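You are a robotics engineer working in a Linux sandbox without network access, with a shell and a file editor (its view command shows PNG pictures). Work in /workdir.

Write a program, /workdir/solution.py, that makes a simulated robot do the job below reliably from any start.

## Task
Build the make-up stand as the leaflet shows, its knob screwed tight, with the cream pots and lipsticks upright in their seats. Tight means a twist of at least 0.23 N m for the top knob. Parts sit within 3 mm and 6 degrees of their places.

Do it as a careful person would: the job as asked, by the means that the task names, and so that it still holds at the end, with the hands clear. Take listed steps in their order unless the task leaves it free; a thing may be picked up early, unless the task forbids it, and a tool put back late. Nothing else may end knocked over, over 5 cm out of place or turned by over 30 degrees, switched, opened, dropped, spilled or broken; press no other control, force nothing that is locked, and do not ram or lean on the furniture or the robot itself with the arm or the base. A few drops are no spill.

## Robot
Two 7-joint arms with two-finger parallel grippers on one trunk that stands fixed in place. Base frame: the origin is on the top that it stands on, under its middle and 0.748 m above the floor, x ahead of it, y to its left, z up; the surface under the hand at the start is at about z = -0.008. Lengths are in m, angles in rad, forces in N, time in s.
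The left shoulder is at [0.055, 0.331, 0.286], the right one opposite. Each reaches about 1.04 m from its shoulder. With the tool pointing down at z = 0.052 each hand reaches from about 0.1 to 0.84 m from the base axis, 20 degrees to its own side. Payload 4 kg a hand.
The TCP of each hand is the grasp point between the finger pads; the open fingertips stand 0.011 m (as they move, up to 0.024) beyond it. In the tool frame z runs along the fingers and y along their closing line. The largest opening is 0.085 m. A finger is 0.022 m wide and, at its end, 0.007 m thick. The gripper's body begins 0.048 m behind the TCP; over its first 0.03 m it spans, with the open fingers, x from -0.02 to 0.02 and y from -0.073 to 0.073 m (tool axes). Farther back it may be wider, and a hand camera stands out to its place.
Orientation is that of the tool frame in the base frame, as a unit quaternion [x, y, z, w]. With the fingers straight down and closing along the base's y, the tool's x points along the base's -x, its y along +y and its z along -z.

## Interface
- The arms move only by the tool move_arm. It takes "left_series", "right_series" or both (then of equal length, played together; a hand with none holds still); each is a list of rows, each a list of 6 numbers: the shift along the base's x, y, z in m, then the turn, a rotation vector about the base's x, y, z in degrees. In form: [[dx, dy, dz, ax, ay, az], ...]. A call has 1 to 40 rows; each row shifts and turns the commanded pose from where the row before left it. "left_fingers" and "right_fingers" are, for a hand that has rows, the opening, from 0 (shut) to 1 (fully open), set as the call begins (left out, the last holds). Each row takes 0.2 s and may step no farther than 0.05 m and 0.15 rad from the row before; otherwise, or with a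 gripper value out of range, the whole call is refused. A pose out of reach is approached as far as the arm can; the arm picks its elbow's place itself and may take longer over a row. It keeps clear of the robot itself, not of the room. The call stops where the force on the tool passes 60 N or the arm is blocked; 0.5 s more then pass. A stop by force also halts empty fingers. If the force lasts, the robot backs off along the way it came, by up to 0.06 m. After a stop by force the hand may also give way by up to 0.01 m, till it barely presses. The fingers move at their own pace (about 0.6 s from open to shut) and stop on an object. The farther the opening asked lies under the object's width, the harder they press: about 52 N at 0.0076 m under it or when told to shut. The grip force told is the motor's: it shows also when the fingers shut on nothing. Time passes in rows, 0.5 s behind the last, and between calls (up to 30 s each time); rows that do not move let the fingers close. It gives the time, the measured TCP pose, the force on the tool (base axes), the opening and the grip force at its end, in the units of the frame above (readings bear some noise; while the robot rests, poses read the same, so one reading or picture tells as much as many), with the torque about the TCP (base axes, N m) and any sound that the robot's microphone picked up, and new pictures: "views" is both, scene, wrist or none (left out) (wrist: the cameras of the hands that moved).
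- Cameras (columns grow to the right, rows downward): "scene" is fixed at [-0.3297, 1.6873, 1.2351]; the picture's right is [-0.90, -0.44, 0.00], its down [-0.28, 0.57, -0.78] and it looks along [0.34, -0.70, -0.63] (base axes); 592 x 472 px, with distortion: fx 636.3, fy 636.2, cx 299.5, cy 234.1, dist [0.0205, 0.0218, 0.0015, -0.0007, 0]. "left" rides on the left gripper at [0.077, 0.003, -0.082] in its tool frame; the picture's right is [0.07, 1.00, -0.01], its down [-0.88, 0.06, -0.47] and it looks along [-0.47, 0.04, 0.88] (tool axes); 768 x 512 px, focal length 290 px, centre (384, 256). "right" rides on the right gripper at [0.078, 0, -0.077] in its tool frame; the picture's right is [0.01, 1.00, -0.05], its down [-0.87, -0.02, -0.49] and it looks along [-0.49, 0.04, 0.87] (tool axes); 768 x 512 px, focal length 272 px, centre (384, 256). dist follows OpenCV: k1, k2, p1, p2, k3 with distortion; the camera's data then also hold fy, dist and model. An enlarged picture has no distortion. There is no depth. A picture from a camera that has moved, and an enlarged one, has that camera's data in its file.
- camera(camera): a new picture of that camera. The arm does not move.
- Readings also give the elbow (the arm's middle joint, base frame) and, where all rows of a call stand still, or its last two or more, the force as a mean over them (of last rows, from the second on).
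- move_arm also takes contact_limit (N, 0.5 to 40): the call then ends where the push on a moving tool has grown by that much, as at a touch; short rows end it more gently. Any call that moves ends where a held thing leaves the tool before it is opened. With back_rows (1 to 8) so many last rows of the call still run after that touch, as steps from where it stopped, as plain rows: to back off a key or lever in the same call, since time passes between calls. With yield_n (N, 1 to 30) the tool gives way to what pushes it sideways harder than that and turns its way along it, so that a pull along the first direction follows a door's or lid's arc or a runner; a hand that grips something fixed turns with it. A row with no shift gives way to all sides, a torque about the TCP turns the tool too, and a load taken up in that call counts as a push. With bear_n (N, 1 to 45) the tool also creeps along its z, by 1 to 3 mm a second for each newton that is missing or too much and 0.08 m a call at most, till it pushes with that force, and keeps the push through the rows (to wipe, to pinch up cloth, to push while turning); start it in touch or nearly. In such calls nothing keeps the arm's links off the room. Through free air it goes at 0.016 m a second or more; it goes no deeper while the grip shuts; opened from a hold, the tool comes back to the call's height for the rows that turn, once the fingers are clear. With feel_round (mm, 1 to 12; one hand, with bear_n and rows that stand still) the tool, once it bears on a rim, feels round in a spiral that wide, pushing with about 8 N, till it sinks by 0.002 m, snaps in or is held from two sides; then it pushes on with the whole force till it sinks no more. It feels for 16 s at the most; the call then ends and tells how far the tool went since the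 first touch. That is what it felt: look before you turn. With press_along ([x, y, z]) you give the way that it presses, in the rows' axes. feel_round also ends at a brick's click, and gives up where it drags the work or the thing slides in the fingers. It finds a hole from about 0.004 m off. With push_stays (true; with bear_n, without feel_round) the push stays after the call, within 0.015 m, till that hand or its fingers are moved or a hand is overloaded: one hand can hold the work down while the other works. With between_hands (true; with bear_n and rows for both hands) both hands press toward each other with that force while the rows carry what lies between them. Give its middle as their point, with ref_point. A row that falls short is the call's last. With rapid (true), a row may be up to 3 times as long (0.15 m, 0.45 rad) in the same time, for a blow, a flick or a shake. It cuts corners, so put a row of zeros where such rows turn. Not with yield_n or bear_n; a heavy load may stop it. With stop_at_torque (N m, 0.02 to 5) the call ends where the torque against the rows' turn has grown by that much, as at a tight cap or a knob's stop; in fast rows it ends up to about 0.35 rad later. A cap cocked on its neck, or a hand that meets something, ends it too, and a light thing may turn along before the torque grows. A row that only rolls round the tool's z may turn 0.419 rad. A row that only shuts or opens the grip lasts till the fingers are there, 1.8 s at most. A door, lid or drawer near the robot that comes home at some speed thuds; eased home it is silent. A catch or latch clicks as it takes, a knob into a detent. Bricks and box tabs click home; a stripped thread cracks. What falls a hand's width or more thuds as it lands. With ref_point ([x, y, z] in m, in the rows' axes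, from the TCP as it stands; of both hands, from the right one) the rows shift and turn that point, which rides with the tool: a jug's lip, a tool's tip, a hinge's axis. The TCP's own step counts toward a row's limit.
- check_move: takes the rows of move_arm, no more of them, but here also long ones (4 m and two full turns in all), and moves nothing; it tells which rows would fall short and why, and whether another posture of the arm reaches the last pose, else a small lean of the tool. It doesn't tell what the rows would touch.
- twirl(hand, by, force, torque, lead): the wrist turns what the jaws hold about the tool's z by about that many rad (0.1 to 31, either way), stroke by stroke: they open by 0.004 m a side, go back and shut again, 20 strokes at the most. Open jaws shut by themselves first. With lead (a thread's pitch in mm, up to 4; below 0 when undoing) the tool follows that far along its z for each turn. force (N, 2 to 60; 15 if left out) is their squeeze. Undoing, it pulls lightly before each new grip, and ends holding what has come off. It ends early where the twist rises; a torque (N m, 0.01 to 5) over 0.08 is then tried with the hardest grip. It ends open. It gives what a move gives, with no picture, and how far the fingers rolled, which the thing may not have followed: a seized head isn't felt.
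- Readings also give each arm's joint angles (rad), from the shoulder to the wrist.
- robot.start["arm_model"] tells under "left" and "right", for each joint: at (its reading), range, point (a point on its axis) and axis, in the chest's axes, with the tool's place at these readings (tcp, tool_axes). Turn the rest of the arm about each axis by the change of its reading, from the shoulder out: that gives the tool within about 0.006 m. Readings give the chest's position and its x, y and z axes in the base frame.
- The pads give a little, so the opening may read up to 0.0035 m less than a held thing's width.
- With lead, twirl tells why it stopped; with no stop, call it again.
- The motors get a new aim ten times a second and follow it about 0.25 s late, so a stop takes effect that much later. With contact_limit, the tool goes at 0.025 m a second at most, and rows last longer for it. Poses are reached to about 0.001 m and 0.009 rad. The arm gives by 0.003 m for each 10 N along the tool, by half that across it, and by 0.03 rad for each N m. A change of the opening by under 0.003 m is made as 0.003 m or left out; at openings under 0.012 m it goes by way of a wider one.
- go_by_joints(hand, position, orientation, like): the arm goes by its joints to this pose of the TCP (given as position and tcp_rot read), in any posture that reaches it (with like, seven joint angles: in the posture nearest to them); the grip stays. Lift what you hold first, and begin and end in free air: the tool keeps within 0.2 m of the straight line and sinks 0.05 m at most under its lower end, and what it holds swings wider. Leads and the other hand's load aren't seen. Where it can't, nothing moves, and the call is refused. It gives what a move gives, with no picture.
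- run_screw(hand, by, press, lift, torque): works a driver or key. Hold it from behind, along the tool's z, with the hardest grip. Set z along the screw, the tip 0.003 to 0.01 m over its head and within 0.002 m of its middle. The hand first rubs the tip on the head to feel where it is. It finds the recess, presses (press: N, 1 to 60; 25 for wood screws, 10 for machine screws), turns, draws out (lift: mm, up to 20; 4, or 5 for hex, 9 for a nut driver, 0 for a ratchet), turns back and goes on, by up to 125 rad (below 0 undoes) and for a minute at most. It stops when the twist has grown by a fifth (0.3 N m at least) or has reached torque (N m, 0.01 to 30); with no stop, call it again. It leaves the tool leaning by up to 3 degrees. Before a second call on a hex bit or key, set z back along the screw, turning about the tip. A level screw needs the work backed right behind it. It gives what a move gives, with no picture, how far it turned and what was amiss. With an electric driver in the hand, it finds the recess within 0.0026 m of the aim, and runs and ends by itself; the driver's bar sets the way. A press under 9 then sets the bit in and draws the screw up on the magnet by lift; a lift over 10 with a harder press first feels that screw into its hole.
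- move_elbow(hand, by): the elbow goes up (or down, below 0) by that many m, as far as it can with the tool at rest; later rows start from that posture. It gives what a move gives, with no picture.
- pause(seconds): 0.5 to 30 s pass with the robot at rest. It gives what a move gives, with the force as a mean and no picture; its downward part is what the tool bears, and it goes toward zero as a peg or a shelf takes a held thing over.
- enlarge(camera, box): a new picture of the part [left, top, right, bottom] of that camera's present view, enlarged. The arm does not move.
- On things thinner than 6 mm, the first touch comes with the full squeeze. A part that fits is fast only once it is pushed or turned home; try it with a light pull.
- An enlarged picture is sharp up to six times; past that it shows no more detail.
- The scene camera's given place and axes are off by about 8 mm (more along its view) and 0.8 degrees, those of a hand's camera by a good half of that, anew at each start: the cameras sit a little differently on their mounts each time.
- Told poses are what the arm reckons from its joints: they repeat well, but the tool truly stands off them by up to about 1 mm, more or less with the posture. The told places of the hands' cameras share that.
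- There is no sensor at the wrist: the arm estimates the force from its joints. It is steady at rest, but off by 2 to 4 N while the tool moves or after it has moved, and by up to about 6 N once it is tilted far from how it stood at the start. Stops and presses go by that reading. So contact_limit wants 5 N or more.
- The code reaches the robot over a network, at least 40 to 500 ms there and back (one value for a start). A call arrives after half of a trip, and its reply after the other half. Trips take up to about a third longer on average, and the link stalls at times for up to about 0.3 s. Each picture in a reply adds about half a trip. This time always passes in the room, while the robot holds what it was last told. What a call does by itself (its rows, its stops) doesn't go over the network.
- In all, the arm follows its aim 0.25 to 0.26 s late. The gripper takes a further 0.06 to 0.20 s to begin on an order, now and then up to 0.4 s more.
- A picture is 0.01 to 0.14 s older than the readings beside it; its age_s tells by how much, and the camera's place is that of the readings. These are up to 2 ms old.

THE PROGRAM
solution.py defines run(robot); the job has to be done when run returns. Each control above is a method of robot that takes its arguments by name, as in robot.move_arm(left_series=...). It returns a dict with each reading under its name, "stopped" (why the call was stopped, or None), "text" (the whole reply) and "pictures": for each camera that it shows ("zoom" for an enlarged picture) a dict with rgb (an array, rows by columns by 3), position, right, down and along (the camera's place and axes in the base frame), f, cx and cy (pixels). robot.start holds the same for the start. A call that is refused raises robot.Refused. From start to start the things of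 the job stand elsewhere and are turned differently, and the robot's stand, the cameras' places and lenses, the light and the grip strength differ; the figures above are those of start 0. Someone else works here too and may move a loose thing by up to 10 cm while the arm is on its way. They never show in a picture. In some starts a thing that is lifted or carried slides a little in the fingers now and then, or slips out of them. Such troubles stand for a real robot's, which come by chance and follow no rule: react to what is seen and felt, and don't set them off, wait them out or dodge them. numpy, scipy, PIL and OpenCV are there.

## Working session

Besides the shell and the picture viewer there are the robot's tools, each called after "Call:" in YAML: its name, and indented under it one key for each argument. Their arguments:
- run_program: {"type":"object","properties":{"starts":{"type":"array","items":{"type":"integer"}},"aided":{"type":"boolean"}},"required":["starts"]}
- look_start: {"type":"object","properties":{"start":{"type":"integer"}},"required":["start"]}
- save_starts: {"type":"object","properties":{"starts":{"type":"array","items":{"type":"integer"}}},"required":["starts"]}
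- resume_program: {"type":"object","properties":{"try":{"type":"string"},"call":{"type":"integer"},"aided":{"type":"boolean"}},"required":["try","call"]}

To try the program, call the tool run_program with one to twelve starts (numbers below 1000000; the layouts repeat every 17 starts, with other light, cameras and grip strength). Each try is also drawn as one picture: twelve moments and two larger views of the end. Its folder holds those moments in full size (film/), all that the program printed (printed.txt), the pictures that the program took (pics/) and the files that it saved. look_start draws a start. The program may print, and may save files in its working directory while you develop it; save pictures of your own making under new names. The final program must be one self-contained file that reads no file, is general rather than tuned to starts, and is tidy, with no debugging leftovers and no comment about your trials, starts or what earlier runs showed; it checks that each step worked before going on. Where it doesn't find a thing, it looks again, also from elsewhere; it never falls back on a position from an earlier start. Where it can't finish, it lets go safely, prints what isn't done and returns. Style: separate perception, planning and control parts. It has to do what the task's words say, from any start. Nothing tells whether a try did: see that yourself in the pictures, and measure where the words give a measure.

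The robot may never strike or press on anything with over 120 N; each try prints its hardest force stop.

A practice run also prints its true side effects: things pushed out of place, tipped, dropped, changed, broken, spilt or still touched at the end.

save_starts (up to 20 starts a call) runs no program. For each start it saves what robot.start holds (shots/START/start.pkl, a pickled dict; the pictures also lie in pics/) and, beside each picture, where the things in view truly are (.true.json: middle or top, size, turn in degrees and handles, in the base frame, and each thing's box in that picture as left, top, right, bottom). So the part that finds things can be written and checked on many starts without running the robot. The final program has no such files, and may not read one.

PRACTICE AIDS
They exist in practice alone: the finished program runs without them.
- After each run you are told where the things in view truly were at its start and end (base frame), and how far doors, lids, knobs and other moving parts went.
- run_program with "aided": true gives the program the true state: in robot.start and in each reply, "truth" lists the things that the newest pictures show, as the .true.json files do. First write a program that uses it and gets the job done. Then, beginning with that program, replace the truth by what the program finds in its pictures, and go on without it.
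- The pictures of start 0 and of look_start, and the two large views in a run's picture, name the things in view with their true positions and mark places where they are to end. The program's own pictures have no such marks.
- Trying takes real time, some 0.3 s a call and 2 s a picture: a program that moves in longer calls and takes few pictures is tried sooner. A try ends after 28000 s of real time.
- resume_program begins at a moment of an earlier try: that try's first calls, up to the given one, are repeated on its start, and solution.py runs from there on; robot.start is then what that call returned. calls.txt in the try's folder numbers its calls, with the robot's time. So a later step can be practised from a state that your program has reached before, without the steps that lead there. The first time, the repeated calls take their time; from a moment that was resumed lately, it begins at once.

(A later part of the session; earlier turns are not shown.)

```bash
cd /workdir && cat src/i_arm.py src/j_scout.py
```

```text
# =====================================================================================
# Control: one arm with its gripper and camera
# =====================================================================================

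class Trouble(Exception):
    """A step did not go as planned."""


class NoRoute(Trouble):
    """No way is free for an arm."""


class Refusal(Trouble):
    """The robot has refused a call."""


class Dropped(Trouble):
    """A part has fallen, somewhere below where it was thought to be."""

    def __init__(self, thing, how):
        super().__init__(f"the {thing.kind} {how}")
        self.thing = thing


class Arm:
    """load is the thing that the hand holds, with its pose in the tool's frame, and hold is the way it is held."""

    FULL_WIDTH = 0.085
    FREE_BOX = (166, 0, 602, 290)  # the part of the picture beyond the fingers

    def __init__(self, robot, name):
        start = robot.start
        self.robot, self.name = robot, name
        self.kinematics = Kinematics(start["arm_model"][name], pose(start["chest position"], np.array(start["chest axes"]).T))
        self.load = self.hold = self.palette = self.way_out = None
        self._read(start)
        self.rest = self.joints
        self.first_view = View(start["pictures"][name])
        self.mount, self.correction = inverse(self.pose) @ self.first_view.told, pose()

    def _read(self, reply):
        def reading(name):
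            return reply[f"{self.name}_{name}"]

        self.pose = pose(reading("position"), Rotation.from_quat(reading("tcp_rot")).as_matrix())
        self.joints = self.kinematics.follow([reading("joint angles")], self.pose[None], 2)[0][0]
        self.width, self.squeeze, self.twist = reading("width"), reading("gripper_force"), reading("moment")[2]
        self.stopped = reply["stopped"]
        trace(self, reply)  #dev
        if self.load and (self.squeeze < 0.5 or self.width < max(self.hold.width - 4 * MM, MM)):
            lost, self.load = self.held, None
            raise Dropped(lost, "slipped out of the fingers")

    @property
    def held(self):
        return self.load.at(self.pose @ self.load.pose)

    def balls(self):
        """The hand as it is now, with its load."""
        return np.vstack([hand_balls(self.width)] + ([thing_balls(self.load)] if self.load else []))

    def _order(self, control, **arguments):
        try:
            reply = control(**arguments)
        except self.robot.Refused as refusal:
            raise Refusal(f"the {self.name} arm refused to move: {refusal}") from None
        self._read(reply)

    def _rows(self, rows, opening=None, **limits):
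        if opening is not None:
            limits[f"{self.name}_fingers"] = float(np.clip(opening / self.FULL_WIDTH, 0, 1))
        rows = np.array(rows) / np.repeat([1, DEG], 3)
        self._order(self.robot.move_arm, **{f"{self.name}_series": rows.tolist()}, **limits)

    def _rows_through(self, targets, step):
        rows = []
        for start, end in zip([self.pose, *targets], targets):
            count = max(math.ceil((gap(start, end) / [step, 0.12]).max()), 1)
            rows += [difference(end, start) / count] * count
        return rows

    def _check_arrival(self, target):
        if self.stopped or (gap(self.pose, target) > [0.006, 0.04]).any():
            raise Trouble(f"the {self.name} arm did not get where it was sent: {self.stopped or 'out of reach'}")

    def move(self, *targets, opening=None):
        """Moves the tool in straight lines through the poses. It goes on if the load has only slid in the fingers."""
        self._rows(self._rows_through(targets, 0.025 if self.load else 0.04), opening)
        if "left the tool" in (self.stopped or ""):
            self._rows(self._rows_through(targets[-1:], 0.025))
        self._check_arrival(targets[-1])

    def rise_to(self, height, opening=None):
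        """Goes straight up to a height, as far as the arm can."""
        self._rows(self._rows_through([raised(self.pose, max(height - self.pose[2, 3], 0))], 0.04), opening)

    def feel(self, target, force=8):
        """Moves towards a pose till the tool meets that much force. Returns how far it stopped short."""
        self._rows(self._rows_through([target], 0.02), contact_limit=force)
        return gap(self.pose, target)[0]

    def swing(self, joints):
        """Turns all joints evenly to a posture. Where the robot will not, it goes by halves, and at last by rows."""
        legs = np.linspace(self.joints, joints, math.ceil((np.abs(joints - self.joints) / np.r_[[1.1] * 6, 3.3]).max() + 1e-9) + 1)
        for start, like in zip(legs, legs[1:]):
            way = self.kinematics.forward(np.linspace(start, like, 5)[1:])[0]
            try:
                self._order(self.robot.go_by_joints, hand=self.name, position=way[-1][:3, 3].tolist(), like=like.tolist(),
                            orientation=Rotation.from_matrix(way[-1][:3, :3]).as_quat().tolist())
            except Refusal:
                note("REFUSED", start, like, __import__("sys").exc_info()[1])  #dev
                if np.abs(like - start).max() > 0.4:
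                    self.swing((start + like) / 2)
                    self.swing(like)
                else:
                    self.move(*way)
            self._check_arrival(way[-1])

    def travel(self, route):
        """Goes up to the route and along it."""
        first = self.kinematics.forward(route[0][None])[0][0]
        if gap(first, self.pose)[0] > 0.01:
            self.move(first)
        for before, joints in zip(route, route[1:]):
            if joints is not before:
                self.swing(joints)

    def open_to(self, opening):
        self._rows([np.zeros(6)], opening)

    def grip(self, width):
        """Grips a sturdy thing hard, and tells whether it has the expected width."""
        self.open_to(width - 0.008)
        return self.squeeze > 5 and -min(3.5 * MM, width - MM) < self.width - width < 2.5 * MM

    def grip_gently(self, width):
        """Shuts a little farther each time till the fingers just bear on a fragile thing, and tells whether they do."""
        for under in np.arange(0.8, 2.7, 0.33) * MM:
            if self.width < width + 2 * MM:
                self.open_to(width + 4 * MM)
            self.open_to(width - under)
            if self.squeeze >= 1.7:
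                return True
        return False

    def roll(self, angle, step, sink=0.0, **limits):
        """Turns the upright tool clockwise, as seen from above, by step in each row."""
        count = max(math.ceil(abs(angle) / step - 1e-6), 1)
        self._rows([np.array([0, 0, -sink, 0, 0, -angle]) / count] * count, **limits)

    def room_to_roll(self):
        """How far the wrist can still turn the upright tool clockwise."""
        low, high = self.kinematics.limits[6]
        return self.joints[6] - low if self.kinematics.forward(self.joints[None])[2][0, 6, 2] > 0 else high - self.joints[6]

    def inch_round(self, twist):
        """Turns on in small steps till two readings show the twist, and tells whether they did."""
        readings = 0
        for _ in range(min(14, int(self.room_to_roll() / 0.06) - 2)):
            self.roll(0.06, 0.03)
            readings += self.twist >= twist
            if readings == 2:
                return True
        return False

    def _view(self, picture, of_load=False):
        view = View(picture, self.correction, self.outlook(self.pose).screens[:1 if of_load else None])
        if self.palette:
            view.masks = self.palette.masks(view)
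        return view

    def outlook(self, tool):
        """A view without a picture of its own, which tells what the camera would have before it at a tool pose."""
        view = copy.copy(self.first_view)
        view.camera = tool @ self.mount @ self.correction
        view.screens = [Thing("hand", hand_shape(self.width, MM), tool)]
        view.screens += [self.load.at(tool @ self.load.pose)] if self.load else []
        return view

    def look(self, points, margin=0.012, of_load=False):
        """An enlarged view of the points and of a margin round them."""
        outlook = self.outlook(self.pose)
        pixels, border = outlook.project(points), margin / outlook.pixel_size(points.mean(0))
        low = np.clip(pixels.min(0) - border, 0, outlook.size - 64)
        high = np.clip(pixels.max(0) + border, low + 64, outlook.size)
        reply = self.robot.enlarge(camera=self.name, box=np.r_[low, high].astype(int).tolist())
        return self._view(reply["pictures"]["zoom"], of_load)

    def wide_view(self):
        return self._view(self.robot.camera(camera=self.name)["pictures"][self.name])

    def overview(self):
        """The whole picture, and an enlarged one of what lies beyond the fingers."""
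        return [self.wide_view(), self._view(self.robot.enlarge(camera=self.name, box=list(self.FREE_BOX))["pictures"]["zoom"])]


# =====================================================================================
# Control: getting about and looking
# =====================================================================================

class Scout:
    """Moves the arms through free room, and keeps the scene up to date with what their cameras show."""

    def __init__(self, robot):
        self.arms = [Arm(robot, "left"), Arm(robot, "right")]
        self.planner = Planner(self.arms)
        self.scene = None
        self.overviews = []  # (arm, view) since the present search began
        self.free = [point + 0.16 * heading(turn) for arm in self.arms for turn in np.arange(12) * 30 * DEG
                     for point in (arm.kinematics.shoulder, arm.pose[:3, 3])]

    @property
    def loads(self):
        return [arm.load for arm in self.arms if arm.load]

    def go(self, options, opening=None, make_way=True, wary=False):
        """Takes the first of the options to which a route is free, and returns it. An empty hand takes the opening there.

        If it is wary, it looks at what is below before it goes down from the route.
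        """
        for option in options[:12]:
            arm, other = option.arm, self.planner.other(option.arm)
            if make_way:
                self.rest(other)
            balls = arm.balls() if opening is None else np.vstack([arm.balls(), hand_balls(opening)])
            reach = self.planner.reach(arm, self.planner.space(self.scene), balls, other.joints)
            route = reach.route(arm.joints, option.joints, arm.rest)
            if route:
                arm.travel(route)
                if gap(arm.pose, option.tool)[0] > 0.01:
                    if wary:
                        self.check_below(arm)
                    arm.move(option.tool)
                if opening is not None and not arm.load and abs(arm.width - opening) > 3 * MM:
                    arm.open_to(opening)
                return option
            note("no route", arm.name, arm.joints, option.joints)  #dev
        raise NoRoute("no arm can get to where it is needed")

    def check_below(self, arm):
        """Makes sure that the loose parts below and round a hand are where they were. So is the foot as long as it is bare."""
        view, scene = arm.wide_view(), self.scene
        for thing in scene.loose + scene.built() * (len(scene.filled) == 1):
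            others = [other for other in scene.near(thing) if norm(other.middle - thing.middle) > MM]
            if norm((thing.middle - arm.pose[:3, 3])[:2]) < 0.25 and is_gone(thing, view, others):
                shot("gone", view, thing)  #dev
                scene.stand_sure &= thing in scene.loose
                scene.lose([thing])
                raise Trouble(f"a {thing.kind} is no longer where it was")

    def rest(self, arm):
        if np.abs(arm.joints - arm.rest).max() > 0.1:
            self.go([Option(0, arm, arm.kinematics.forward(arm.rest[None])[0][0], arm.rest)], make_way=False)
            arm.rest = arm.joints

    def shift(self, arm, shifts):
        """Moves the tool by the first of the shifts that is free, and tells whether there was one."""
        reach = self.planner.reach(arm, self.planner.space(self.scene), arm.balls(), self.planner.other(arm).joints)
        for shift in shifts:
            if reach.straight(arm.joints, shift, 0.01) is not None:
                arm.move(shifted(arm.pose, shift))
                return True
        return False

    def explore(self):
        """Maps the table, calibrates both cameras and finds all parts."""
        middle = np.mean([arm.pose[:3, 3] for arm in self.arms], axis=0)
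        for arm in self.arms:
            arm.rise_to(0.44, LOOKING_WIDTH)
        self.overviews = [(arm, view) for arm in self.arms for view in arm.overview()]
        self._rebuild_scene(1.0, -0.005)
        discs, done = {}, 0
        while True:
            for _, view in self.overviews[done:]:
                discs.update({disc.kind: (disc, scale) for disc, scale in discs_in(view, self.scene.room.level)
                              if view.enlarged or disc.kind not in discs})
            done = len(self.overviews)
            note("discs", [(kind, disc.pose[:3, 3], scale) for kind, (disc, scale) in discs.items()])  #dev
            if len(discs) == len(DISC_RADII) or not self._look_down([middle], 0.7):
                break
        for disc, _ in discs.values():
            self.scene.take_in(disc)
        tiers = [disc for disc in self.scene.loose if "tier" in disc.kind]
        if not tiers:
            raise Trouble("the tiers are nowhere to be seen")
        calibration = Calibration(np.median([scale for _, scale in discs.values()]))
        for arm in sorted(self.arms, key=lambda arm: -effort(arm.joints, arm.rest)):
            self._calibrate(arm, tiers, calibration)
        self._rebuild_scene(calibration.scale, calibration.level)
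        self.search(middle, afresh=False)
        self.look_round(self.scene.loose)

    def _rebuild_scene(self, scale, level):
        """Begins the scene anew from the overviews, with the cameras as they are known now."""
        room = Room(level, self.free)
        for arm in self.arms:
            views = [view for owner, view in self.overviews if owner is arm]
            arm.palette = Palette(list(zip(views[::2], views[1::2])), level)
            for view in views:
                view.camera, view.masks = view.told @ arm.correction, arm.palette.masks(view)
                room.carve(view)
        for start, _, radius in self.planner.trunk:
            room.explain(Solid(radius, 0, 0, pose(start)).corners)
        self.scene = Scene(room, scale)
        self._choose_rests()

    def _choose_rests(self):
        space = self.planner.space(self.scene)
        for arm in self.arms:
            arm.rest = next((option.joints for option in self.planner.rests(arm, space)), arm.rest)

    def _look_down(self, interest, radius):
        """Takes an overview from a new spot near those of interest, and tells whether there was one."""
        for options in self.planner.overviews(self.scene, interest, [view.eye[:2] for _, view in self.overviews], radius):
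            try:
                arm = self.go(options[:3], LOOKING_WIDTH).arm
            except NoRoute:
                continue
            for view in arm.overview():
                self.scene.room.carve(view)
                self.overviews.append((arm, view))
            return True
        return False

    def look_round(self, things):
        """Makes sure how much room there is next to the things."""
        self.overviews = []
        while self._look_down(list(self.scene.room.vantage_points(things)), 0.06):
            pass

    def _calibrate(self, arm, tiers, calibration):
        """Looks at a tier from several sides to learn how the camera sits on the hand."""
        space = self.planner.space(self.scene)
        tier, options = max(((tier, self.planner.looks(space, tier.middle, (-30, 0, 35), (0.19, 0.32), [arm])) for tier in tiers),
                            key=lambda choice: len(choice[1]))
        options = [options[index] for index in
                   calibration.most_telling([option.tool @ arm.mount for option in options], tier.middle, 7)]
        calibration.begin(arm.name, tier)

        def took_in(view):
            view.camera = view.told @ arm.correction
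            expected = Thing(tier.kind, kit_shapes(calibration.scale)[tier.kind], calibration.targets[arm.name])
            starts = [each.at(raised(each.pose, up * MM)) for each in turned(expected, (-2, 0, 2)) for up in range(-14, 15, 7)]
            fit = Fit(expected, [view], [0.01] * 3 + [0.03] * 3, start=slide(starts, view, (), 0.018).pose)
            shot("cal", view, expected, fit)  #dev
            if fit.quality > 0.7:
                calibration.add(arm.name, view, fit.pose)
                for each in self.arms:
                    each.correction = calibration.corrections.get(each.name, each.correction)
            return fit.quality > 0.7

        doubtful = []
        for option in sorted(options, key=lambda option: option.joints[6] * -np.sign(arm.joints[6])):
            with contextlib.suppress(NoRoute):
                self.go([option], LOOKING_WIDTH)
                view = arm.look(tier.at(calibration.targets[arm.name]).corners, 0.02)
                doubtful += [] if took_in(view) else [view]
        for view in doubtful:
            took_in(view)
        good = sum(sighting[0] == arm.name for sighting in calibration.sightings)
        note("calibrated", arm.name, good, calibration.misses, calibration.scale, calibration.level, difference(arm.correction, pose()) * 1e3)  #dev
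        if good < 5 or calibration.misses[arm.name] > 2.5:
            raise Trouble(f"the views of the {arm.name} camera do not agree")

    def search(self, middle, afresh=True):
        """Finds the parts that are missing from the scene, beginning where they were last seen or else in a middle."""
        scene = self.scene
        if afresh:
            self.overviews = []
        survey = Survey(scene.shapes, scene.room.level, scene.missing(self.loads), scene.things())
        last_seen = [thing for thing in scene.last_seen if thing.kind in survey.wanted][-3:]
        near = [thing.middle for thing in last_seen] or [middle]
        survey.single += last_seen + [scene.part_at(place).at(scene.goal(place)) for place in scene.open_places()
                                      if scene.filled and place.kind in survey.wanted]
        for looks in range(40):
            for _, view in self.overviews[len(survey.views):]:
                survey.add(view)
            (aside, hints), lacking = survey.open_questions(), survey.lacking(0.7 if looks < (10 if afresh else 30) else 0.52)
            hints = [hint for hint in hints if norm(np.array(near) - hint).min() < 0.6]
            note("search", len(survey.views), dict(lacking), len(aside), len(hints))  #dev
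            if not (self._look_down(aside, 0.1) or self._look_down(hints, 0.1) or (lacking and self._look_down(near, 0.65))):
                break
        for thing in survey.parts(0.52):
            scene.take_in(scene.settled(thing))
            note("found", thing.kind, thing.middle, "yaw %.0f tilt %.1f" % (yaw_of(thing.pose) / DEG, tilt_of(thing.pose) / DEG), [round(q, 2) for q, t in survey.sightings if t is thing])  #dev
        self.overviews = []

    def find_stand(self):
        """Finds from above where the stand is and how it is turned."""
        scene = self.scene
        anchors = scene.anchors(scene.knob_place)
        for distance in (0.3, 0.16, 0.16):
            top = apply(scene.stand, UP * scene.post.entry)
            options = self.planner.looks(self.planner.space(scene), top, [0], [distance], self.arms)
            arm = self.go(sorted(options, key=lambda option: bool(option.arm.load)), LOOKING_WIDTH).arm
            disc, others = scene.part_at(anchors[0]), scene.built(but=anchors[0])
            view = arm.wide_view()
            if is_gone(disc, view, others):
                shifts = np.mgrid[-0.1:0.1:6j, -0.1:0.1:6j, :1].reshape(3, -1).T
                moved = slide([disc.at(shifted(disc.pose, shift)) for shift in shifts], view, others, 0.02)
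                scene.stand = moved.pose @ inverse(anchors[0].frame)
            elif distance < 0.2:
                break
        for anchor in anchors:
            if not scene.sight_stand(anchor, anchor, arm.look(scene.telling_corners(anchor)), range(-45, 45, 3)):
                raise Trouble("the stand is not to be seen")
```

```bash
cd /workdir && cat src/k_handler.py src/l_job.py
```

```text
# =====================================================================================
# Control: picking up, putting down and screwing
# =====================================================================================

class Handler(Scout):
    """Handles parts, guided by the camera of the hand that does it."""

    # Where to try after each look if a part does not go in: mm across and along the fingers' closing line.
    NUDGES = [[(0, 0), (0, 0), (1, 0), (-1, 0)],
              [(0, 0), (0, 0.8), (0, -0.8), (2, 0), (-2, 0)],
              [(0, 0), (1.2, 0.8), (-1.2, -0.8), (1.2, -0.8), (-1.2, 0.8)]]
    TIGHT = 0.42  # N m; well above what is asked, as the reading is rough
    STROKE, PITCH = 4.8, 1.25  # of the wrist in rad, of the knob's thread in mm

    def _hover(self, options, height, opening=None, **manner):
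        """Goes to a height above the first of the options that can be reached, and returns that option."""
        tools = [raised(option.tool, height) for option in options[:12]]
        above = [option._replace(tool=tool, joints=option.arm.kinematics.follow([option.joints], tool[None], 6)[0][0])
                 for option, tool in zip(options, tools)]
        taken = self.go(above, opening, **manner)
        return taken._replace(tool=raised(taken.tool, -height))

    def _views_of(self, arm, thing):
        """A close view of a thing below the hand, and before that one from aside if it may sit askew."""
        views, above = [], arm.pose
        if may_sit_askew(thing) and self.shift(arm, [above[:3, 1] * side + UP * up for up in (0, 0.05) for side in (0.06, -0.06)]):
            views.append(arm.look(thing.corners))
            arm.move(above)
        return views + [arm.look(thing.corners)]

    def _refind(self, thing, views, first):
        found = refound(self.scene.settled(thing) if first else thing, views, self.scene.near(thing), first)
        if not found:
            self.scene.lose([thing])
            raise Trouble(f"the {thing.kind} is no longer where it was")
        thing.pose = self.scene.settled(found).pose

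    def pick(self, transfer):
        _, arm, thing, hold, grasp, joints = transfer
        note("PICK", arm.name, thing.kind, thing.middle, "cost %.1f lean %.0f" % (transfer.cost, 180 - tilt_of(grasp) / DEG))  #dev
        self._hover([Option(0, arm, thing.pose @ grasp, joints)], HOVER, hold.opening, wary=len(self.scene.filled) < 2)
        self.check_below(arm)
        self._refind(thing, self._views_of(arm, thing), first=True)
        arm.move(hold.withdrawn(thing.pose @ grasp, thing, 0.01))
        self._refind(thing, [arm.look(thing.corners)], first=False)
        arm.move(hold.withdrawn(thing.pose @ grasp, thing, 0.003))
        if arm.feel(raised(thing.pose @ grasp, -hold.plunge)) > 3 * MM:
            raise Trouble(f"the fingers met something on their way to the {thing.kind}")
        load = thing.at(inverse(arm.pose) @ thing.pose)
        if not (arm.grip_gently if thing.kind == "pot" else arm.grip)(hold.width):
            arm.open_to(hold.opening)
            raise Trouble(f"the fingers did not get hold of the {thing.kind}")
        self.scene.lose([thing])
        arm.load, arm.hold = load, hold
        arm.move(raised(arm.pose, 0.012), raised(arm.pose, 0.04))

    def shove(self, thing, options, shift):
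        """Slides a thing along with shut fingers, which push it from behind or else bear on it."""
        _, arm, tool, _ = self._hover(options, HOVER, 0.0)
        note("SHOVE", arm.name, thing.kind, shift, apply(inverse(thing.pose), apply(tool, UP * .024)))  #dev
        self.scene.lose([thing])
        on_top = (apply(tool, UP * finger_reach(0)) - thing.middle) @ shift > 0
        arm.feel(raised(tool, -3 * MM * on_top))
        for way in [-2 * MM * UP] * int(on_top) + [shift, 0.008 * (UP - unit(shift))]:
            arm.feel(shifted(arm.pose, way), 15)

    def _check_load(self, arm, may_slide=True, in_doubt=False):
        """Looks how the load sits in the fingers. It counts as having slid only if that fits clearly better.

        The hand's own camera sees a divider that is gripped by its faces only edge on, so there the other hand's has to tell.
        """
        held, others = arm.held, self.scene.near(arm.held)
        view = arm.look(held.corners, of_load=True)
        fit = steady_in_grip(held, view, others, arm.pose)
        if "divider" in held.kind and not arm.hold.plunge:
            side_view = may_slide and (in_doubt or fit.weakest < 0.5) and self._view_from_aside(arm)
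            if side_view and (slid := slid_in_grip(held, side_view, others, arm.pose)).quality > 0.6:
                fit = steady_in_grip(held.at(slid.pose), view, others, arm.pose)
        elif may_slide and fit.weakest < 0.8:
            slid = slid_in_grip(held, view, others, arm.pose)
            if slid.quality > fit.quality - 0.02 and slid.quality + slid.weakest > fit.quality + fit.weakest + 0.2:
                note("SLID")  #dev
                fit = slid
        if fit.quality > 0.3 or fit.count < 20:
            arm.load = held.at(inverse(arm.pose) @ fit.pose)

    def _view_from_aside(self, holder):
        """A close view of an arm's load from the other hand, or None if that cannot get one."""
        try:
            arm = self.go(self.planner.side_looks(self.scene, holder), LOOKING_WIDTH, make_way=False).arm
        except NoRoute:
            return None
        view = arm.look(holder.held.corners, 0.02)
        view.screens += holder.outlook(holder.pose).screens[:1]
        self.rest(arm)
        return view

    def _carry(self, arm, goal, symmetry, height):
        """Takes the load to a height above a goal, and returns the like turn in which it arrives."""
        tools = goal @ like_turns(symmetry) @ inverse(arm.load.pose)
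        options = self.planner.options(arm, self.planner.space(self.scene), tools, hand_balls(arm.hold.opening), height, -3 * MM)
        return inverse(goal) @ self._hover(by_cost(options), height).tool @ arm.load.pose

    @staticmethod
    def _lower(arm, goal, entry):
        """Takes the load down to a goal, by feel from where it may meet something."""
        tool = goal @ inverse(arm.load.pose)
        if arm.pose[2, 3] > tool[2, 3] + entry + 0.015:
            arm.move(raised(tool, entry + 0.012))
        arm.move(raised(tool, entry + 0.004))
        arm.feel(raised(tool, -MM))

    @staticmethod
    def release(arm):
        """Lets go of the load, lifts the fingers clear of it, and returns it."""
        thing, arm.load = arm.held, None
        arm.open_to(arm.hold.opening)
        arm.rise_to(arm.hold.withdrawn(arm.pose, thing, 0.02)[2, 3])
        return thing

    def set_down(self, arm, goal):
        """Stands the load on the table."""
        note("SET DOWN", arm.name, arm.load.kind, goal[:3, 3])  #dev
        goal = goal @ self._carry(arm, goal, arm.load.shape.symmetry, HOVER)
        self._check_load(arm)
        self._lower(arm, goal, 0.01)
        self._check_load(arm, may_slide="divider" not in arm.load.kind)
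        if (gap(arm.held.pose, goal) > [5 * MM, 5 * DEG]).any():
            raise Trouble(f"something is in the way where the {arm.load.kind} was to stand")
        self.scene.take_in(self.release(arm))

    def _sight_stand(self, arm, place):
        """Finds the stand anew with the loaded hand above a place. A tier in the hand has to be held aside for that."""
        scene, above = self.scene, arm.pose
        anchors = [scene.part_at(anchor) for anchor in scene.anchors(place)]
        if "tier" in place.kind:
            marks = [anchors[0].corners[::9], apply(scene.stand, np.outer(np.linspace(110, STUD_TOP, 9), UP) * scene.unit)]
            shifts = [heading(turn * DEG) * way for turn in range(0, 360, 30) for way in (0.1, 0.14, 0.18)]
            self.shift(arm, sorted(shifts, key=lambda shift: 3 * norm(shift) - sum(
                in_sight(points, arm.outlook(shifted(above, shift))).mean() for points in marks)))
            if place.kind == "large tier":
                self.check_below(arm)
        for anchor in scene.anchors(place):
            if not scene.sight_stand(anchor, place, arm.look(scene.telling_corners(anchor))):
                raise Trouble(f"the {anchor.kind} is not where it was")
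        if arm.pose is not above:
            arm.move(above)

    def _work_in(self, arm, place, goal, nudges):
        """Lowers the load at each of the nudges till it is down, or so deep that it will settle. Tells whether it is."""
        closing, entry, enough = arm.pose[:3, 1], place.entry, 2.5 * MM
        for across, along in nudges:
            self._lower(arm, shifted(goal, (across * np.cross(closing, UP) + along * closing) * MM), entry)
            self._check_load(arm, may_slide=place.kind == "pot")
            entry = arm.held.pose[2, 3] - goal[2, 3]
            note("DOWN", place.kind, across, along, "off", (difference(arm.held.pose, goal) / np.repeat([MM, DEG], 3)).round(1))  #dev
            if entry < enough:
                return True
            enough = np.clip(0.3 * (place.entry - place.proud), 2.5 * MM, 8 * MM)
            arm.rise_to(arm.pose[2, 3] + 0.008)
        return False

    def insert(self, arm, place):
        """Puts the load into its place on the stand."""
        scene = self.scene
        note("INSERT", arm.name, place.kind, scene.places.index(place))  #dev
        turn = self._carry(arm, scene.goal(place), arm.load.shape.symmetry, place.entry + 0.03)
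        height = arm.pose[2, 3]
        for attempt, nudges in enumerate(self.NUDGES):
            self._check_load(arm, in_doubt=attempt > 0)
            self._sight_stand(arm, place)
            goal = scene.goal(place) @ turn
            if self._work_in(arm, place, goal, nudges):
                break
            arm.rise_to(height)
        else:
            raise Trouble(f"the {place.kind} does not go into its place")
        part = self.release(arm).at(goal)
        others = scene.near(part)
        scene.filled.append(place)
        found = as_left(part, self._views_of(arm, part), others)
        note("LEFT", place.kind, "off", (difference((found or part).pose, goal) / np.repeat([MM, DEG], 3)).round(1))  #dev
        if not found or not scene.sits_well(found, place):
            scene.filled.remove(place)
            if not found:
                raise Dropped(part, "did not stay in its place")
            scene.take_in(found)
            raise Trouble(f"the {place.kind} does not sit well")

    def _straddle(self, option):
        """Puts the fingers loosely round a long divider, which keeps the stand from turning."""
        scene, arm = self.scene, option.arm
        tier = scene.steps[1][0]
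        tool = inverse(scene.stand) @ option.tool
        self.go([option._replace(tool=option.tool @ pose(-STRADDLING_WAY * UP))], STRADDLING_WIDTH)
        if not scene.sight_stand(tier, Place("hand", tool), arm.look(scene.telling_corners(tier))):
            raise Trouble("the large tier is not where it was")
        arm.move(scene.stand @ tool @ pose(-STRADDLING_WAY * UP))
        arm.way_out = arm.pose
        if arm.feel(scene.stand @ tool) > 5 * MM:
            raise Trouble("the fingers met something on their way to hold the stand")
        arm.open_to(7.5 * MM)

    def tighten(self, place):
        """Screws the knob down with one hand while the other holds the stand."""
        scene, plan = self.scene, self.planner.screwing(self.scene)
        if not plan:
            raise NoRoute("the hands have no room to screw the knob down")
        holding, turning = plan
        arm, hold = turning.arm, holds(scene.part_at(place), scene.unit)[0]
        note("TIGHTEN", arm.name, holding.cost, turning.cost)  #dev
        self._straddle(holding)
        self._hover([turning], HOVER, hold.opening, make_way=False)
        axes, free_twists = turning.tool[:3, :3], []
        grip_height = hold.grasps[hold.costs.argmin()][2, 3]
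        knob = self._sight_knob(arm, place)
        arm.move(hold.withdrawn(pose(knob + UP * grip_height, axes), scene.part_at(place).at(pose(knob)), 0.005))
        for _ in range(14):
            arm.roll(arm.room_to_roll() - self.STROKE - 0.5, 0.4)
            if arm.feel(pose(knob + UP * grip_height, tool_axes(yaw_of(arm.pose)))) > 3 * MM or not arm.grip(hold.width):
                raise Trouble("the fingers did not get hold of the knob")
            sink = min(self.STROKE / (2 * math.pi) * self.PITCH * scene.unit, max(knob[2] - scene.part_at(place).pose[2, 3], 0))
            arm.roll(self.STROKE, 0.12, sink, stop_at_torque=0.3)
            free_twists += [] if arm.stopped else [arm.twist]
            tight = arm.stopped and arm.inch_round(np.median(free_twists or [0]) + self.TIGHT)
            arm.open_to(hold.opening)
            if tight:
                arm.rise_to(arm.pose[2, 3] + HOVER)
                if self._sight_knob(arm, place)[2] > scene.part_at(place).pose[2, 3] + 3 * MM:
                    raise Trouble("the knob binds before it is down")
                return
            knob = knob - UP * sink
        raise Trouble("the knob does not get tight")

    def _sight_knob(self, arm, place):
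        """Where the knob is on its thread."""
        scene, tier = self.scene, self.scene.anchors(place)[0]
        if not scene.sight_stand(tier, place, arm.look(scene.telling_corners(tier)), range(-12, 7, 3)):
            raise Trouble("the small tier is not where it was")
        seated, others = scene.part_at(place), scene.built(but=place)
        view = arm.look(seated.corners, 0.02)
        start = slide([seated.at(raised(seated.pose, up)) for up in np.arange(0, place.proud + 2 * MM, MM)], view, others, 0.5 * MM)
        fit = Fit(start, [view], [0.0005, 0.0005, 0.002, 0.003, 0.003, 0.003], others, 2 * MM, spacing=fine_spacing(start))
        shot("knob", view, seated, fit, others)  #dev
        if not bears_out(fit, seated, view, others, 0.35):
            scene.filled.remove(place)
            raise Dropped(seated, "has come off")
        return fit.pose[:3, 3]

    def back_off(self, arm):
        """Takes an arm out of whatever it was doing."""
        if arm.way_out is not None:
            way_out, arm.way_out = arm.way_out, None
            arm.open_to(STRADDLING_WIDTH)
            arm.move(way_out)
        elif not arm.load and arm.squeeze > 0.5:
            arm.open_to(arm.width + 0.01)


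# =====================================================================================
# The job
# =====================================================================================

class Job:
    """Works through the leaflet. What comes next follows from the scene, so any step can be tried again."""

    PATIENCE = 45  # how many steps may pass without the stand growing; one that fails counts three times

    def __init__(self, robot):
        self.handler = Handler(robot)
        self.planner = self.handler.planner
        self.explored = self.sought = self.sited = self.tight = self.finished = False

    @property
    def scene(self):
        return self.handler.scene

    def run(self):
        idle = grown = 0
        while not self.finished and idle < self.PATIENCE:
            try:
                self._advance()
                size = len(self.scene.filled) + self.tight
                idle, grown = (0, size) if size > grown else (idle + 1, grown)
            except Trouble as trouble:
                idle, self.sought = idle + 3, False
                print(f"Trying again: {trouble}.")
                note("TROUBLE", trouble); keep(None, self.handler)  #dev
                if isinstance(trouble, Dropped):
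                    self.scene.lose([trouble.thing])
                    self.scene.stand_sure = False
        if not self.finished:
            self._give_up()

    def _advance(self):
        handler, scene = self.handler, self.scene
        for arm in handler.arms:
            handler.back_off(arm)
        if not self.explored:
            handler.explore()
            self.explored = True
            keep("scene", handler)  #dev
        elif len(scene.filled) == 1 and not scene.stand_sure:
            scene.lose(scene.built())
            scene.filled, self.sited = [], False
        elif scene.filled and not scene.stand_sure:
            handler.find_stand()
        elif scene.missing(handler.loads) and not self.sought:
            handler.search(scene.stand[:3, 3])
            self.sought = True
        elif handler.loads:
            self._put_away(next(arm for arm in handler.arms if arm.load))
        elif len(scene.filled) < 2 and self._prepare_site():
            return
        elif scene.knob_place in scene.filled and not self.tight:
            handler.tighten(scene.knob_place)
            self.tight, scene.stand_sure = True, False
        elif scene.open_places():
            self._fill(scene.open_places())
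        else:
            for arm in handler.arms:
                handler.rest(arm)
            self.finished = True

    def _stock(self, kind):
        if not self.scene.stock(kind):
            raise Trouble(f"a {kind} is nowhere to be seen")
        return self.scene.stock(kind)

    def _prepare_site(self):
        """Does the next thing that is needed for the foot to stand ready and clear, and tells whether there was one."""
        scene = self.scene
        if not self.sited:
            scene.stand, self.sited = self.planner.site(scene, self._stock("foot")[0]), True
            note("SITE", scene.stand[:3, 3], yaw_of(scene.stand))  #dev
        clutter = [thing for thing in self.planner.in_the_way(scene, scene.stand) if thing in scene.loose]
        if clutter:
            self._set_aside(clutter)
        elif not scene.filled:
            foot = self._stock("foot")[0]
            if foot.pose is not scene.stand:
                self.sited = False
                self._move(self.planner.transfers(scene, [foot], [scene.stand], HOVER)[0][0], scene.stand)
            scene.lose(scene.stock("foot"))
            scene.filled.append(scene.places[0])
            self.sited = True
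            self.handler.find_stand()
        else:
            return False
        return True

    def _move(self, transfer, goal):
        if transfer is NO_TRANSFER:
            raise NoRoute("no hand can move the part")
        self.handler.pick(transfer)
        self.handler.set_down(transfer.arm, goal)

    def _set_aside(self, things, places=()):
        """Moves one of the things to a free spot, from which it can be taken to one of the places."""
        scene, planner = self.scene, self.planner
        move = planner.staging(scene, things, places)
        for thing in things:
            if not move and thing.tipped and (shove := planner.shove(scene, thing)):
                self.sought = False
                return self.handler.shove(thing, *shove)
        move = move or planner.staging(scene, planner.hindrances(scene, things + [scene.part_at(place) for place in places]))
        if not move:
            self.handler.look_round(things)
            raise NoRoute(f"no hand has room to move the {things[0].kind}")
        return self._move(*move)

    def _fill(self, places):
        pairs = self.planner.pairings(self.scene, places)
        if pairs:
            transfer, place = pairs[0]
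            self.handler.pick(transfer)
            self.handler.insert(transfer.arm, place)
        else:
            self._set_aside(self._stock(places[0].kind), places)

    def _put_away(self, arm):
        """Frees a hand of a part that could not be built in."""
        spots = self.planner.free_spots(self.scene, arm.load.shape.radius, arm.pose[:3, 3])
        for axes, spot in itertools.product((UPRIGHT, ON_SIDE, ON_FACE), spots):
            for goal in resting_poses(arm.load.shape, axes, spot):
                with contextlib.suppress(NoRoute):
                    return self.handler.set_down(arm, goal)
        raise NoRoute(f"there is no room to put the {arm.load.kind} down")

    def _give_up(self):
        for arm in self.handler.arms:
            with contextlib.suppress(Trouble):
                self.handler.back_off(arm)
                if arm.load:
                    arm.feel(raised(arm.pose, self.scene.room.level - arm.held.corners[:, 2].min()))
                    self.handler.release(arm)
        for arm in self.handler.arms:
            with contextlib.suppress(Trouble):
                self.handler.rest(arm)
        undone = Counter(place.kind for place in self.scene.places if place not in self.scene.filled)
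        print("Not done:", ", ".join([f"{count} x {kind}" for kind, count in undone.items()] + ["tightening the knob"] * (not self.tight)))


def run(robot):
    Job(robot).run()
```

```bash
cd /workdir && cat dev/t_cal2.py && cat dev/hooks.py dev/x_job.py dev/x_drop.py && cat dev/resume.py dev/replay.py
```

```text
from t_cal import *
def data(run):
    f=run+'/cal.pkl'
    if os.path.exists(f): return pickle.load(open(f,'rb'))
    s=load_scout(run,'scene' if os.path.exists(run+'/scene.pkl') else 'end'); sp=s.planner.space(s.scene); out=[]
    for h,ns,sc in load_cal(run)[:2]:
        S=[]; a=s.arms[h=='right']
        for v,d in views(run,ns):
            t=Thing(d['thing'][0],kit_shapes(sc)[d['thing'][0]],d['fit']); ft=Fit(t,[v],[.01]*3+[.03]*3); tool=v.told@inverse(a.mount)
            o=s.planner.options(a,sp,tool[None],hand_balls(.014),least=-1)[0]; q=o.joints if o.cost<np.inf else a.kinematics.solve(tool[None],0)[0][0]
            O=inverse(v.camera)@ft.pose; O[:3,3]/=sc; S.append((v.told,O,tool,q))
        out.append((h,S,sc,ft.pose,a.mount))
    pickle.dump(out,open(f,'wb')); return out
KIN={a.name:a.kinematics for a in Scout(FakeRobot(0)).arms}
def solve(h,S,sc,T0,mount,model):
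    K=KIN[h]; _,P,A=K.forward(np.array([s[3] for s in S]))
    def res(x):
        E=[];D=[]
        for (T,O,tool,q),p,a in zip(S,P,A):
            c=tool[:3,3]
            w,dp=(x[11:14],np.zeros(3)) if model=='B' else (x[11:17]@a[:6],x[11:17]@np.cross(a,c-p)[:6]) if model=='C' else (np.zeros(3),)*2
            E.append(difference(pose(c+dp,rot(w))@shifted(T,-c)@pose(x[:3],rot(x[3:6]))@pose(O[:3,3]*x[10],O[:3,:3]),upright(*x[6:10]))/Calibration.NOISE); D.append(dp)
        return np.r_[np.ravel(E),x[:6]/.006,x[11:]/.01,np.ravel(D)/.002]
    o=least_squares(res,np.r_[np.zeros(6),T0[:3,3],yaw_of(T0),sc,np.zeros(6)],x_scale=1e-3); x=o.x
    tip=apply(inverse(mount),UP*.04); sh=(apply(mount@pose(x[:3],rot(x[3:6])),tip)-UP*.04)*1e3
    return np.sqrt(np.mean(o.fun[:6*len(S)]**2)),sh,x
if __name__=='__main__':
    for run in [r for a in sys.argv[1:] for r in sorted(glob.glob('/workdir/runs/'+(a if '_' in a else a+'_*')))]:
        for d in data(run):
            R=[solve(*d,m) for m in 'ABC']
            print(run[-3:],d[0][0],' '.join('%.2f'%r[0] for r in R),'tip',(R[1][1]-R[0][1]).round(1),(R[2][1]-R[0][1]).round(1),'sc',' '.join('%.0f'%((r[2][10]/true_things(int(run.split('start')[1])%17)[0]-1)*1e3) for r in R),(R[2][2][11:]*1e3).round().astype(int))

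import time as _time, pickle as _pickle, os as _os
np.set_printoptions(precision=3, suppress=True, linewidth=220)
_LOG = open('log.txt', 'w'); _S = dict(t=0, n=0, calls=0)
def note(*a): print('%6.1f %5.1f' % (_S['t'], _time.process_time()), *a, file=_LOG, flush=True)
def trace(arm, r):
    _S['t'] = r['time_s']; h = arm.name
    extra = [l for l in r['text'].split('\n') if 'heard' in l or 'reach' in l]
    aim = _S.get('aim' + h); e = (arm.pose[:3, 3] - aim) * 1e3 if aim is not None else np.zeros(3)
    if r['stopped']: _S['aim' + h] = arm.pose[:3, 3].copy()
    note('   .', h[0], (arm.pose[:3, 3] * 1e3).round(1), 'e', e.round(1), 'F', r[h + '_wrist_force'], 'w %.1f g %.1f Mz %.2f' % (arm.width * 1e3, arm.squeeze, arm.twist), (r['stopped'] or '')[:75], *extra)
_order0 = Arm._order
def _order(self, control, **k):
    h = self.name; aim = _S.get('aim' + h, self.pose[:3, 3])
    _S['aim' + h] = np.array(k['position']) if 'position' in k else aim + np.sum(k[h + '_series'], 0)[:3]
    return _order0(self, control, **k)
Arm._order = _order
def shot(tag, view, thing, fit=None, others=(), taken=True):
    tag += '' if taken else '_no'; _S['n'] += 1; _os.makedirs('o', exist_ok=True); im = view.rgb.copy()
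    for t, col in ((thing, (255, 0, 0)), (thing.at(fit.pose) if fit else None, (0, 255, 0))):
        if t is None: continue
        for p in view.project(apply(t.pose, Edges(t, view, others).local)):
            cv2.circle(im, tuple(int(round(x * 16)) for x in p), 20, col, -1, cv2.LINE_AA, 4)
    if taken: cv2.imwrite('o/%03d_%s.jpg' % (_S['n'], tag), im[..., ::-1])
    _pickle.dump(dict(told=view.told, camera=view.camera, f=view.focal, thing=(thing.kind, thing.pose), fit=fit and fit.pose, others=[(t.kind, t.pose) for t in others],
                      screens=[(t.kind, t.pose, t.shape.solids[3].frame[1, 3] if t.kind == 'hand' else 0) for t in view.screens]), open('o/%03d.pkl' % _S['n'], 'wb'))
    if fit:
        d = np.r_[(thing.at(fit.pose).middle - thing.middle) * 1e3, difference(fit.pose, thing.pose)[3:] / DEG]
        note('FIT %03d' % _S['n'], tag, thing.kind, 'q %.2f w %.2f n %d' % (fit.quality, fit.weakest, fit.count), d.round(1))
def keep(name, scout):
    sc = scout.scene
    if name is None: _S['tr'] = _S.get('tr', 0) + 1; name = 'trouble%d' % _S['tr']
    if not sc: return
    _pickle.dump(dict(tops=sc.room.tops, border=sc.room.border, level=sc.room.level, scale=sc.unit / MM, stand=sc.stand,
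                      loose=[(t.kind, t.pose) for t in sc.loose], racks=[t.pose for t in sc.racks], last=[(t.kind, t.pose) for t in sc.last_seen], filled=[sc.places.index(p) for p in sc.filled],
                      arms={a.name: dict(joints=a.joints, rest=a.rest, correction=a.correction, mount=a.mount, palette=vars(a.palette)) for a in scout.arms}), open(name + '.pkl', 'wb'))
import json as _json
def _spy(robot):
    cam = robot.camera; out = open('truth.jsonl', 'w')
    class R:
        def __getattr__(s, k): return getattr(robot, k)
        def camera(s, camera):
            r = cam(camera=camera)
            if r.get('truth'): print(_json.dumps([_S['t'], r['truth']]), file=out, flush=True)
            return r
    return R()
def _final(robot, j):
    h = j.handler
    with contextlib.suppress(Trouble):
        top = apply(h.scene.stand, UP * 0.1)
        for arm in h.arms:
            h.go(h.planner.looks(h.planner.space(h.scene), top, [50, 40], [0.3], [arm]), LOOKING_WIDTH)
            arm.wide_view(); v = arm.look(np.vstack([t.corners for t in h.scene.built()]))
            cv2.imwrite('final_%s.jpg' % arm.name, v.rgb[..., ::-1])
def run(robot):
    Job.PATIENCE = globals().get('MOST', 20)
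    robot = _spy(robot); j = Job(robot)
    try: j.run()
    except Exception as e: note('CRASH', __import__('traceback').format_exc()); print('CRASH', repr(e)[:100])
    finally: keep('end', j.handler); print('t %.0f cpu %.0f rss %d' % (_S['t'], _time.process_time(), __import__('resource').getrusage(0).ru_maxrss>>10)); note('END', j.finished)
    if j.finished: _final(robot, j)
_rng = np.random.default_rng(); _todo = Counter(DROPS); _just = [False]
_travel0, _insert0 = Arm.travel, Handler.insert
def _insert(self, arm, place):
    _S['drop'] = _todo[place.kind] > 0 and not _just[0]
    _just[0] = False
    _insert0(self, arm, place)
def _travel(self, route):
    if self.load and _S.get('drop'):
        _S['drop'] = False; _just[0] = True; _todo[self.load.kind] -= 1; f = _rng.uniform(-.15, 1.1)
        if f > 0:
            self.move(self.kinematics.forward(np.array(route[:1]))[0][0]); self.swing(route[0] + min(f, 1) ** 2 * (route[1] - route[0]))
        note('DROPPING', self.load.kind, self.held.middle)
        self._rows([np.r_[_rng.normal(0, .01, 2), 0, _rng.normal(0, .04, 2), 0]] * 3, self.width + .02)
    _travel0(self, route)
Arm.travel, Handler.insert = _travel, _insert
_adv0 = Job._advance
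def _adv(self):
    if self.scene and len(self.scene.filled) >= STOP: self.finished = True
    else: _adv0(self)
Job._advance = _adv
# python dev/resume.py 027_start3 trouble1 [cfg text] -> builds solution.py and prints the call to resume from
import sys,re,os
run,name=sys.argv[1:3]; T=[float(l[:6]) for l in open(f'/workdir/runs/{run}/log.txt') if 'TROUBLE' in l]
t=T[int(name[7:])-1] if name!='scene' else [float(l[:6]) for l in open(f'/workdir/runs/{run}/log.txt') if 'SITE' in l][0]
n=max(int(l.split()[0]) for l in open(f'/workdir/runs/{run}/calls.txt') if float(l.split()[1])<=t+.01)
open('/tmp/cfg.py','w').write(f'RESUME={(run,name)!r}; DROPS={{}}; STOP=99\n'+' '.join(sys.argv[3:])+'\n')
os.system('cd /workdir && python dev/build.py /tmp/cfg.py dev/x_job.py dev/x_drop.py dev/x_resume.py'); print('call',n)
import json
from t_mask import *
class FakeRobot:
    def __init__(s,n): s.start=pickle.load(open('/workdir/shots/%d/start.pkl'%(n%17),'rb'))
def load_scout(run,name='scene'):
    d=pickle.load(open(f'{run}/{name}.pkl','rb')); s=Scout(FakeRobot(int(run.split('start')[1])))
    room=Room(d['level'],s.free); room.tops,room.border=d['tops'],d['border']; sc=s.scene=Scene(room,d['scale'])
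    sc.loose=[Thing(k,sc.shapes[k],p) for k,p in d['loose']]; sc.racks=[Thing('rack',sc.shapes['rack'],p) for p in d['racks']]
    sc.filled=[sc.places[i] for i in d['filled']]; sc.stand=d['stand']
    for a in s.arms:
        vars(a).update(d['arms'][a.name]); p=Palette.__new__(Palette); p.cast=np.zeros((3,2)); vars(p).update(a.palette); a.palette=p
    return s
def overviews(run,s,first=0,last=9999):
    fs=[f for f in sorted(glob.glob(run+'/pics/*.png'),key=lambda f:int(os.path.basename(f).split('_')[0])) if first<int(os.path.basename(f).split('_')[0])<last]; out=[]
    for f,g in zip(fs,fs[1:]):
        if 'zoom' not in f and 'scene' not in f and 'zoom' in g:
            a=s.arms['right' in f]; p,z=load(f),load(g)
            if abs(z['f']/p['f']-768/436)>.02: continue
            a.pose=told_camera(p)@inverse(a.mount); a.width=.014
            for x in (p,z): v=a._view(x); v.file=x['file']; out.append(v)
    return out
def plot(s,things=None):
    sp=s.planner.space(s.scene); H=sp.maps[...,0]*1e-4-s.scene.room.level
    return cv2.applyColorMap(np.uint8(np.sqrt(np.clip(H/.4,0,1))*255),cv2.COLORMAP_TURBO)[::-1,::-1,::-1][70:680,80:1000].copy()
def load_shot(run,n,name='end'):
    s=load_scout(run,name); d=pickle.load(open(f'{run}/o/{n:03d}.pkl','rb')); K=s.scene.shapes
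    for j in glob.glob(run+'/pics/*.json'):
        q=json.load(open(j))
        if 'position' in q and norm(np.array(q['position'])-d['told'][:3,3])<2e-4 and abs(q.get('f',d['f'])-d['f'])<.2: break
    v=View(load(j[:-4]+'png')); v.camera=d['camera']
    a=min(s.arms,key=lambda a:np.abs(d['told']@a.correction-d['camera']).max()); v.masks=a.palette.masks(v)
    v.screens=[Thing(k,hand_shape(round(2*(-y-.0035),5),MM) if k=='hand' else K[k],p) for k,p,y in d['screens']]
    F=sorted(glob.glob(run+'/pics/*.png'),key=lambda f:int(os.path.basename(f).split('_')[0])); w=v.before=View(load(F[F.index(j[:-4]+'png')-1]),a.correction)
    w.masks=a.palette.masks(w); w.screens=[t.at(w.told@inverse(v.told)@t.pose) for t in v.screens]
    return s,v,Thing(d['thing'][0],K[d['thing'][0]],d['thing'][1]),[Thing(k,K[k],p) for k,p in d['others']],d['fit']
if __name__=='__main__':
    run=sys.argv[1]; s=load_scout(run); V=overviews(run,s); kind=sys.argv[2]
    S=Survey(s.scene.shapes,s.scene.room.level,Counter({kind:9}),[])
    for v in V: S.add(v)
    for q,t in sorted(S.sightings,key=lambda x:tuple(x[1].middle.round(2))): print('%.2f'%q,t.middle,round(tilt_of(t.pose),1))
    print('single',[t.middle for t in S.single])
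    mont([x for v in V[1::2][:6] for x in (v.rgb,paint(v.masks))],4,scale=.55)
```

```bash
cd /workdir/dev && ls ../runs | tr '\n' ' ' && timeout 550 python t_cal2.py 030 027 2>&1 | tail -30
```

```text
002_start12 003_start1 005_start0 006_start1 006_start2 006_start3 006_start4 006_start5 006_start6 006_start7 006_start8 007_start12 008_start12 009_start12 010_start12 011_start1 011_start12 011_start3 011_start4 011_start5 011_start7 012_start12 013_start12 014_start12 020_start12 021_start0 021_start1 021_start13 021_start6 021_start7 021_start8 022_start10 022_start11 022_start13 022_start14 022_start15 022_start16 022_start2 022_start3 022_start4 022_start5 022_start6 022_start9 023_start11 023_start2 023_start4 024_start200 024_start201 024_start202 024_start203 024_start204 024_start205 024_start206 024_start207 024_start208 024_start209 024_start210 024_start211 026_start212 026_start213 026_start214 026_start215 026_start216 026_start217 026_start218 026_start219 026_start220 026_start221 026_start227 027_start10 027_start11 027_start2 027_start3 027_start4 027_start5 028_start3 029_start19 029_start20 029_start21 029_start22 029_start27 029_start28 029_start29 030_start19 030_start20 030_start21 030_start22 030_start27 030_start28 t19 l 0.44 0.41 0.40 tip [-0.  -0.   0.1] [-0.  -0.   0.1] sc 0 0 0 [1 0 1 0 0 0]
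t19 r 0.47 0.42 0.40 tip [0. 0. 0.] [ 0.  -0.  -0.2] sc 2 2 2 [ 0  1 -1 -1  1  1]
t20 l 0.63 0.55 0.38 tip [ 0.  -0.1  0. ] [-0.   0.   1.4] sc 4 4 3 [-1  0 -1  1  1 -2]
t20 r 0.54 0.42 0.43 tip [ 0.  -0.  -0.3] [ 0.1 -0.  -0.2] sc 0 1 2 [ 1  0  1 -1  1  0]
t21 r 0.75 0.44 0.56 tip [-0.   0.   0.2] [-0.  -0.1  0.4] sc 3 2 2 [-2  0 -3  0  1 -1]
t21 l 0.63 0.43 0.51 tip [ 0.   0.1 -0.2] [ 0.1 -0.  -0.8] sc -0 0 2 [ 3  1  3 -1 -1  1]
t22 l 2.80 1.37 0.43 tip [-0.1  0.5 -0.1] [-0.2  0.2 -2.1] sc -2 -1 -2 [ 2 -2  4  1 -6  2]
t22 l 2.65 1.19 0.51 tip [-0.1  1.   0.1] [-0.   0.6 -1.2] sc 1 0 -0 [ 2 -1  5  1 -7  2]
t27 l 0.70 0.52 0.42 tip [-0.  0. -0.] [-0.1 -0.   0. ] sc 3 3 2 [-1  1  0  1 -1  0]
t27 r 0.54 0.39 0.46 tip [ 0.  -0.1 -0. ] [-0. -0. -0.] sc 3 3 3 [-1  1  0  0  0  0]
t28 r 0.52 0.37 0.37 tip [ 0.  -0.1  0. ] [ 0.  -0.   0.2] sc 2 2 2 [ 1  0  1  0 -1 -1]
t28 l 0.56 0.37 0.37 tip [-0.  -0.1 -0. ] [-0.1 -0.  -0.5] sc -0 -0 -0 [0 0 0 1 1 0]
t10 l 0.69 0.54 0.59 tip [-0. -0. -0.] [-0.2 -0.1  0.4] sc 5 5 3 [-1 -1 -1  2  0  0]
t10 r 0.91 0.61 0.47 tip [-0.  -0.1  0.2] [-0.1 -0.  -0.1] sc 2 1 0 [-2  0 -2  2 -1 -1]
t11 r 0.52 0.50 0.49 tip [ 0.  0. -0.] [-0. -0.  0.] sc -2 -2 -3 [-1  0 -1  0  1  0]
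t11 l 0.60 0.57 0.54 tip [-0.   0.   0.1] [-0.1  0.   0.3] sc 1 1 -1 [ 0 -2  0  2  0 -1]
rt2 l 0.49 0.39 0.38 tip [ 0.   0.  -0.1] [ 0.  -0.   0.1] sc 1 1 1 [ 0  0  0  0 -1  0]
rt2 r 0.40 0.37 0.37 tip [ 0.  0. -0.] [-0.1 -0.  -0. ] sc 2 2 2 [0 0 0 1 0 0]
rt3 l 6.93 6.72 5.99 tip [-0.1  0.1 -0.4] [-0.9 -0.1 -0.7] sc 23 24 18 [ 24 -15  27  11 -10  -2]
rt3 r 0.51 0.48 0.49 tip [0.  0.1 0. ] [-0.  -0.  -0.2] sc 4 4 4 [0 0 0 0 0 0]
rt4 r 0.49 0.46 0.36 tip [ 0. -0. -0.] [0.1 0.  0.4] sc 3 3 3 [ 1  0  2  0 -1 -1]
rt4 l 0.42 0.38 0.30 tip [-0.  -0.   0.1] [-0.  -0.   0.6] sc 2 2 1 [-2 -1 -2  1  1 -1]
rt5 l 8.09 7.74 7.34 tip [-0.2  0.   1.5] [-1.1  0.4  4.5] sc 26 23 8 [-15 -13 -16  17   1  -6]
rt5 r 1.05 0.93 0.89 tip [-0.   0.1  0. ] [-0.1  0.  -0.6] sc 1 1 1 [1 0 0 0 2 1]
```

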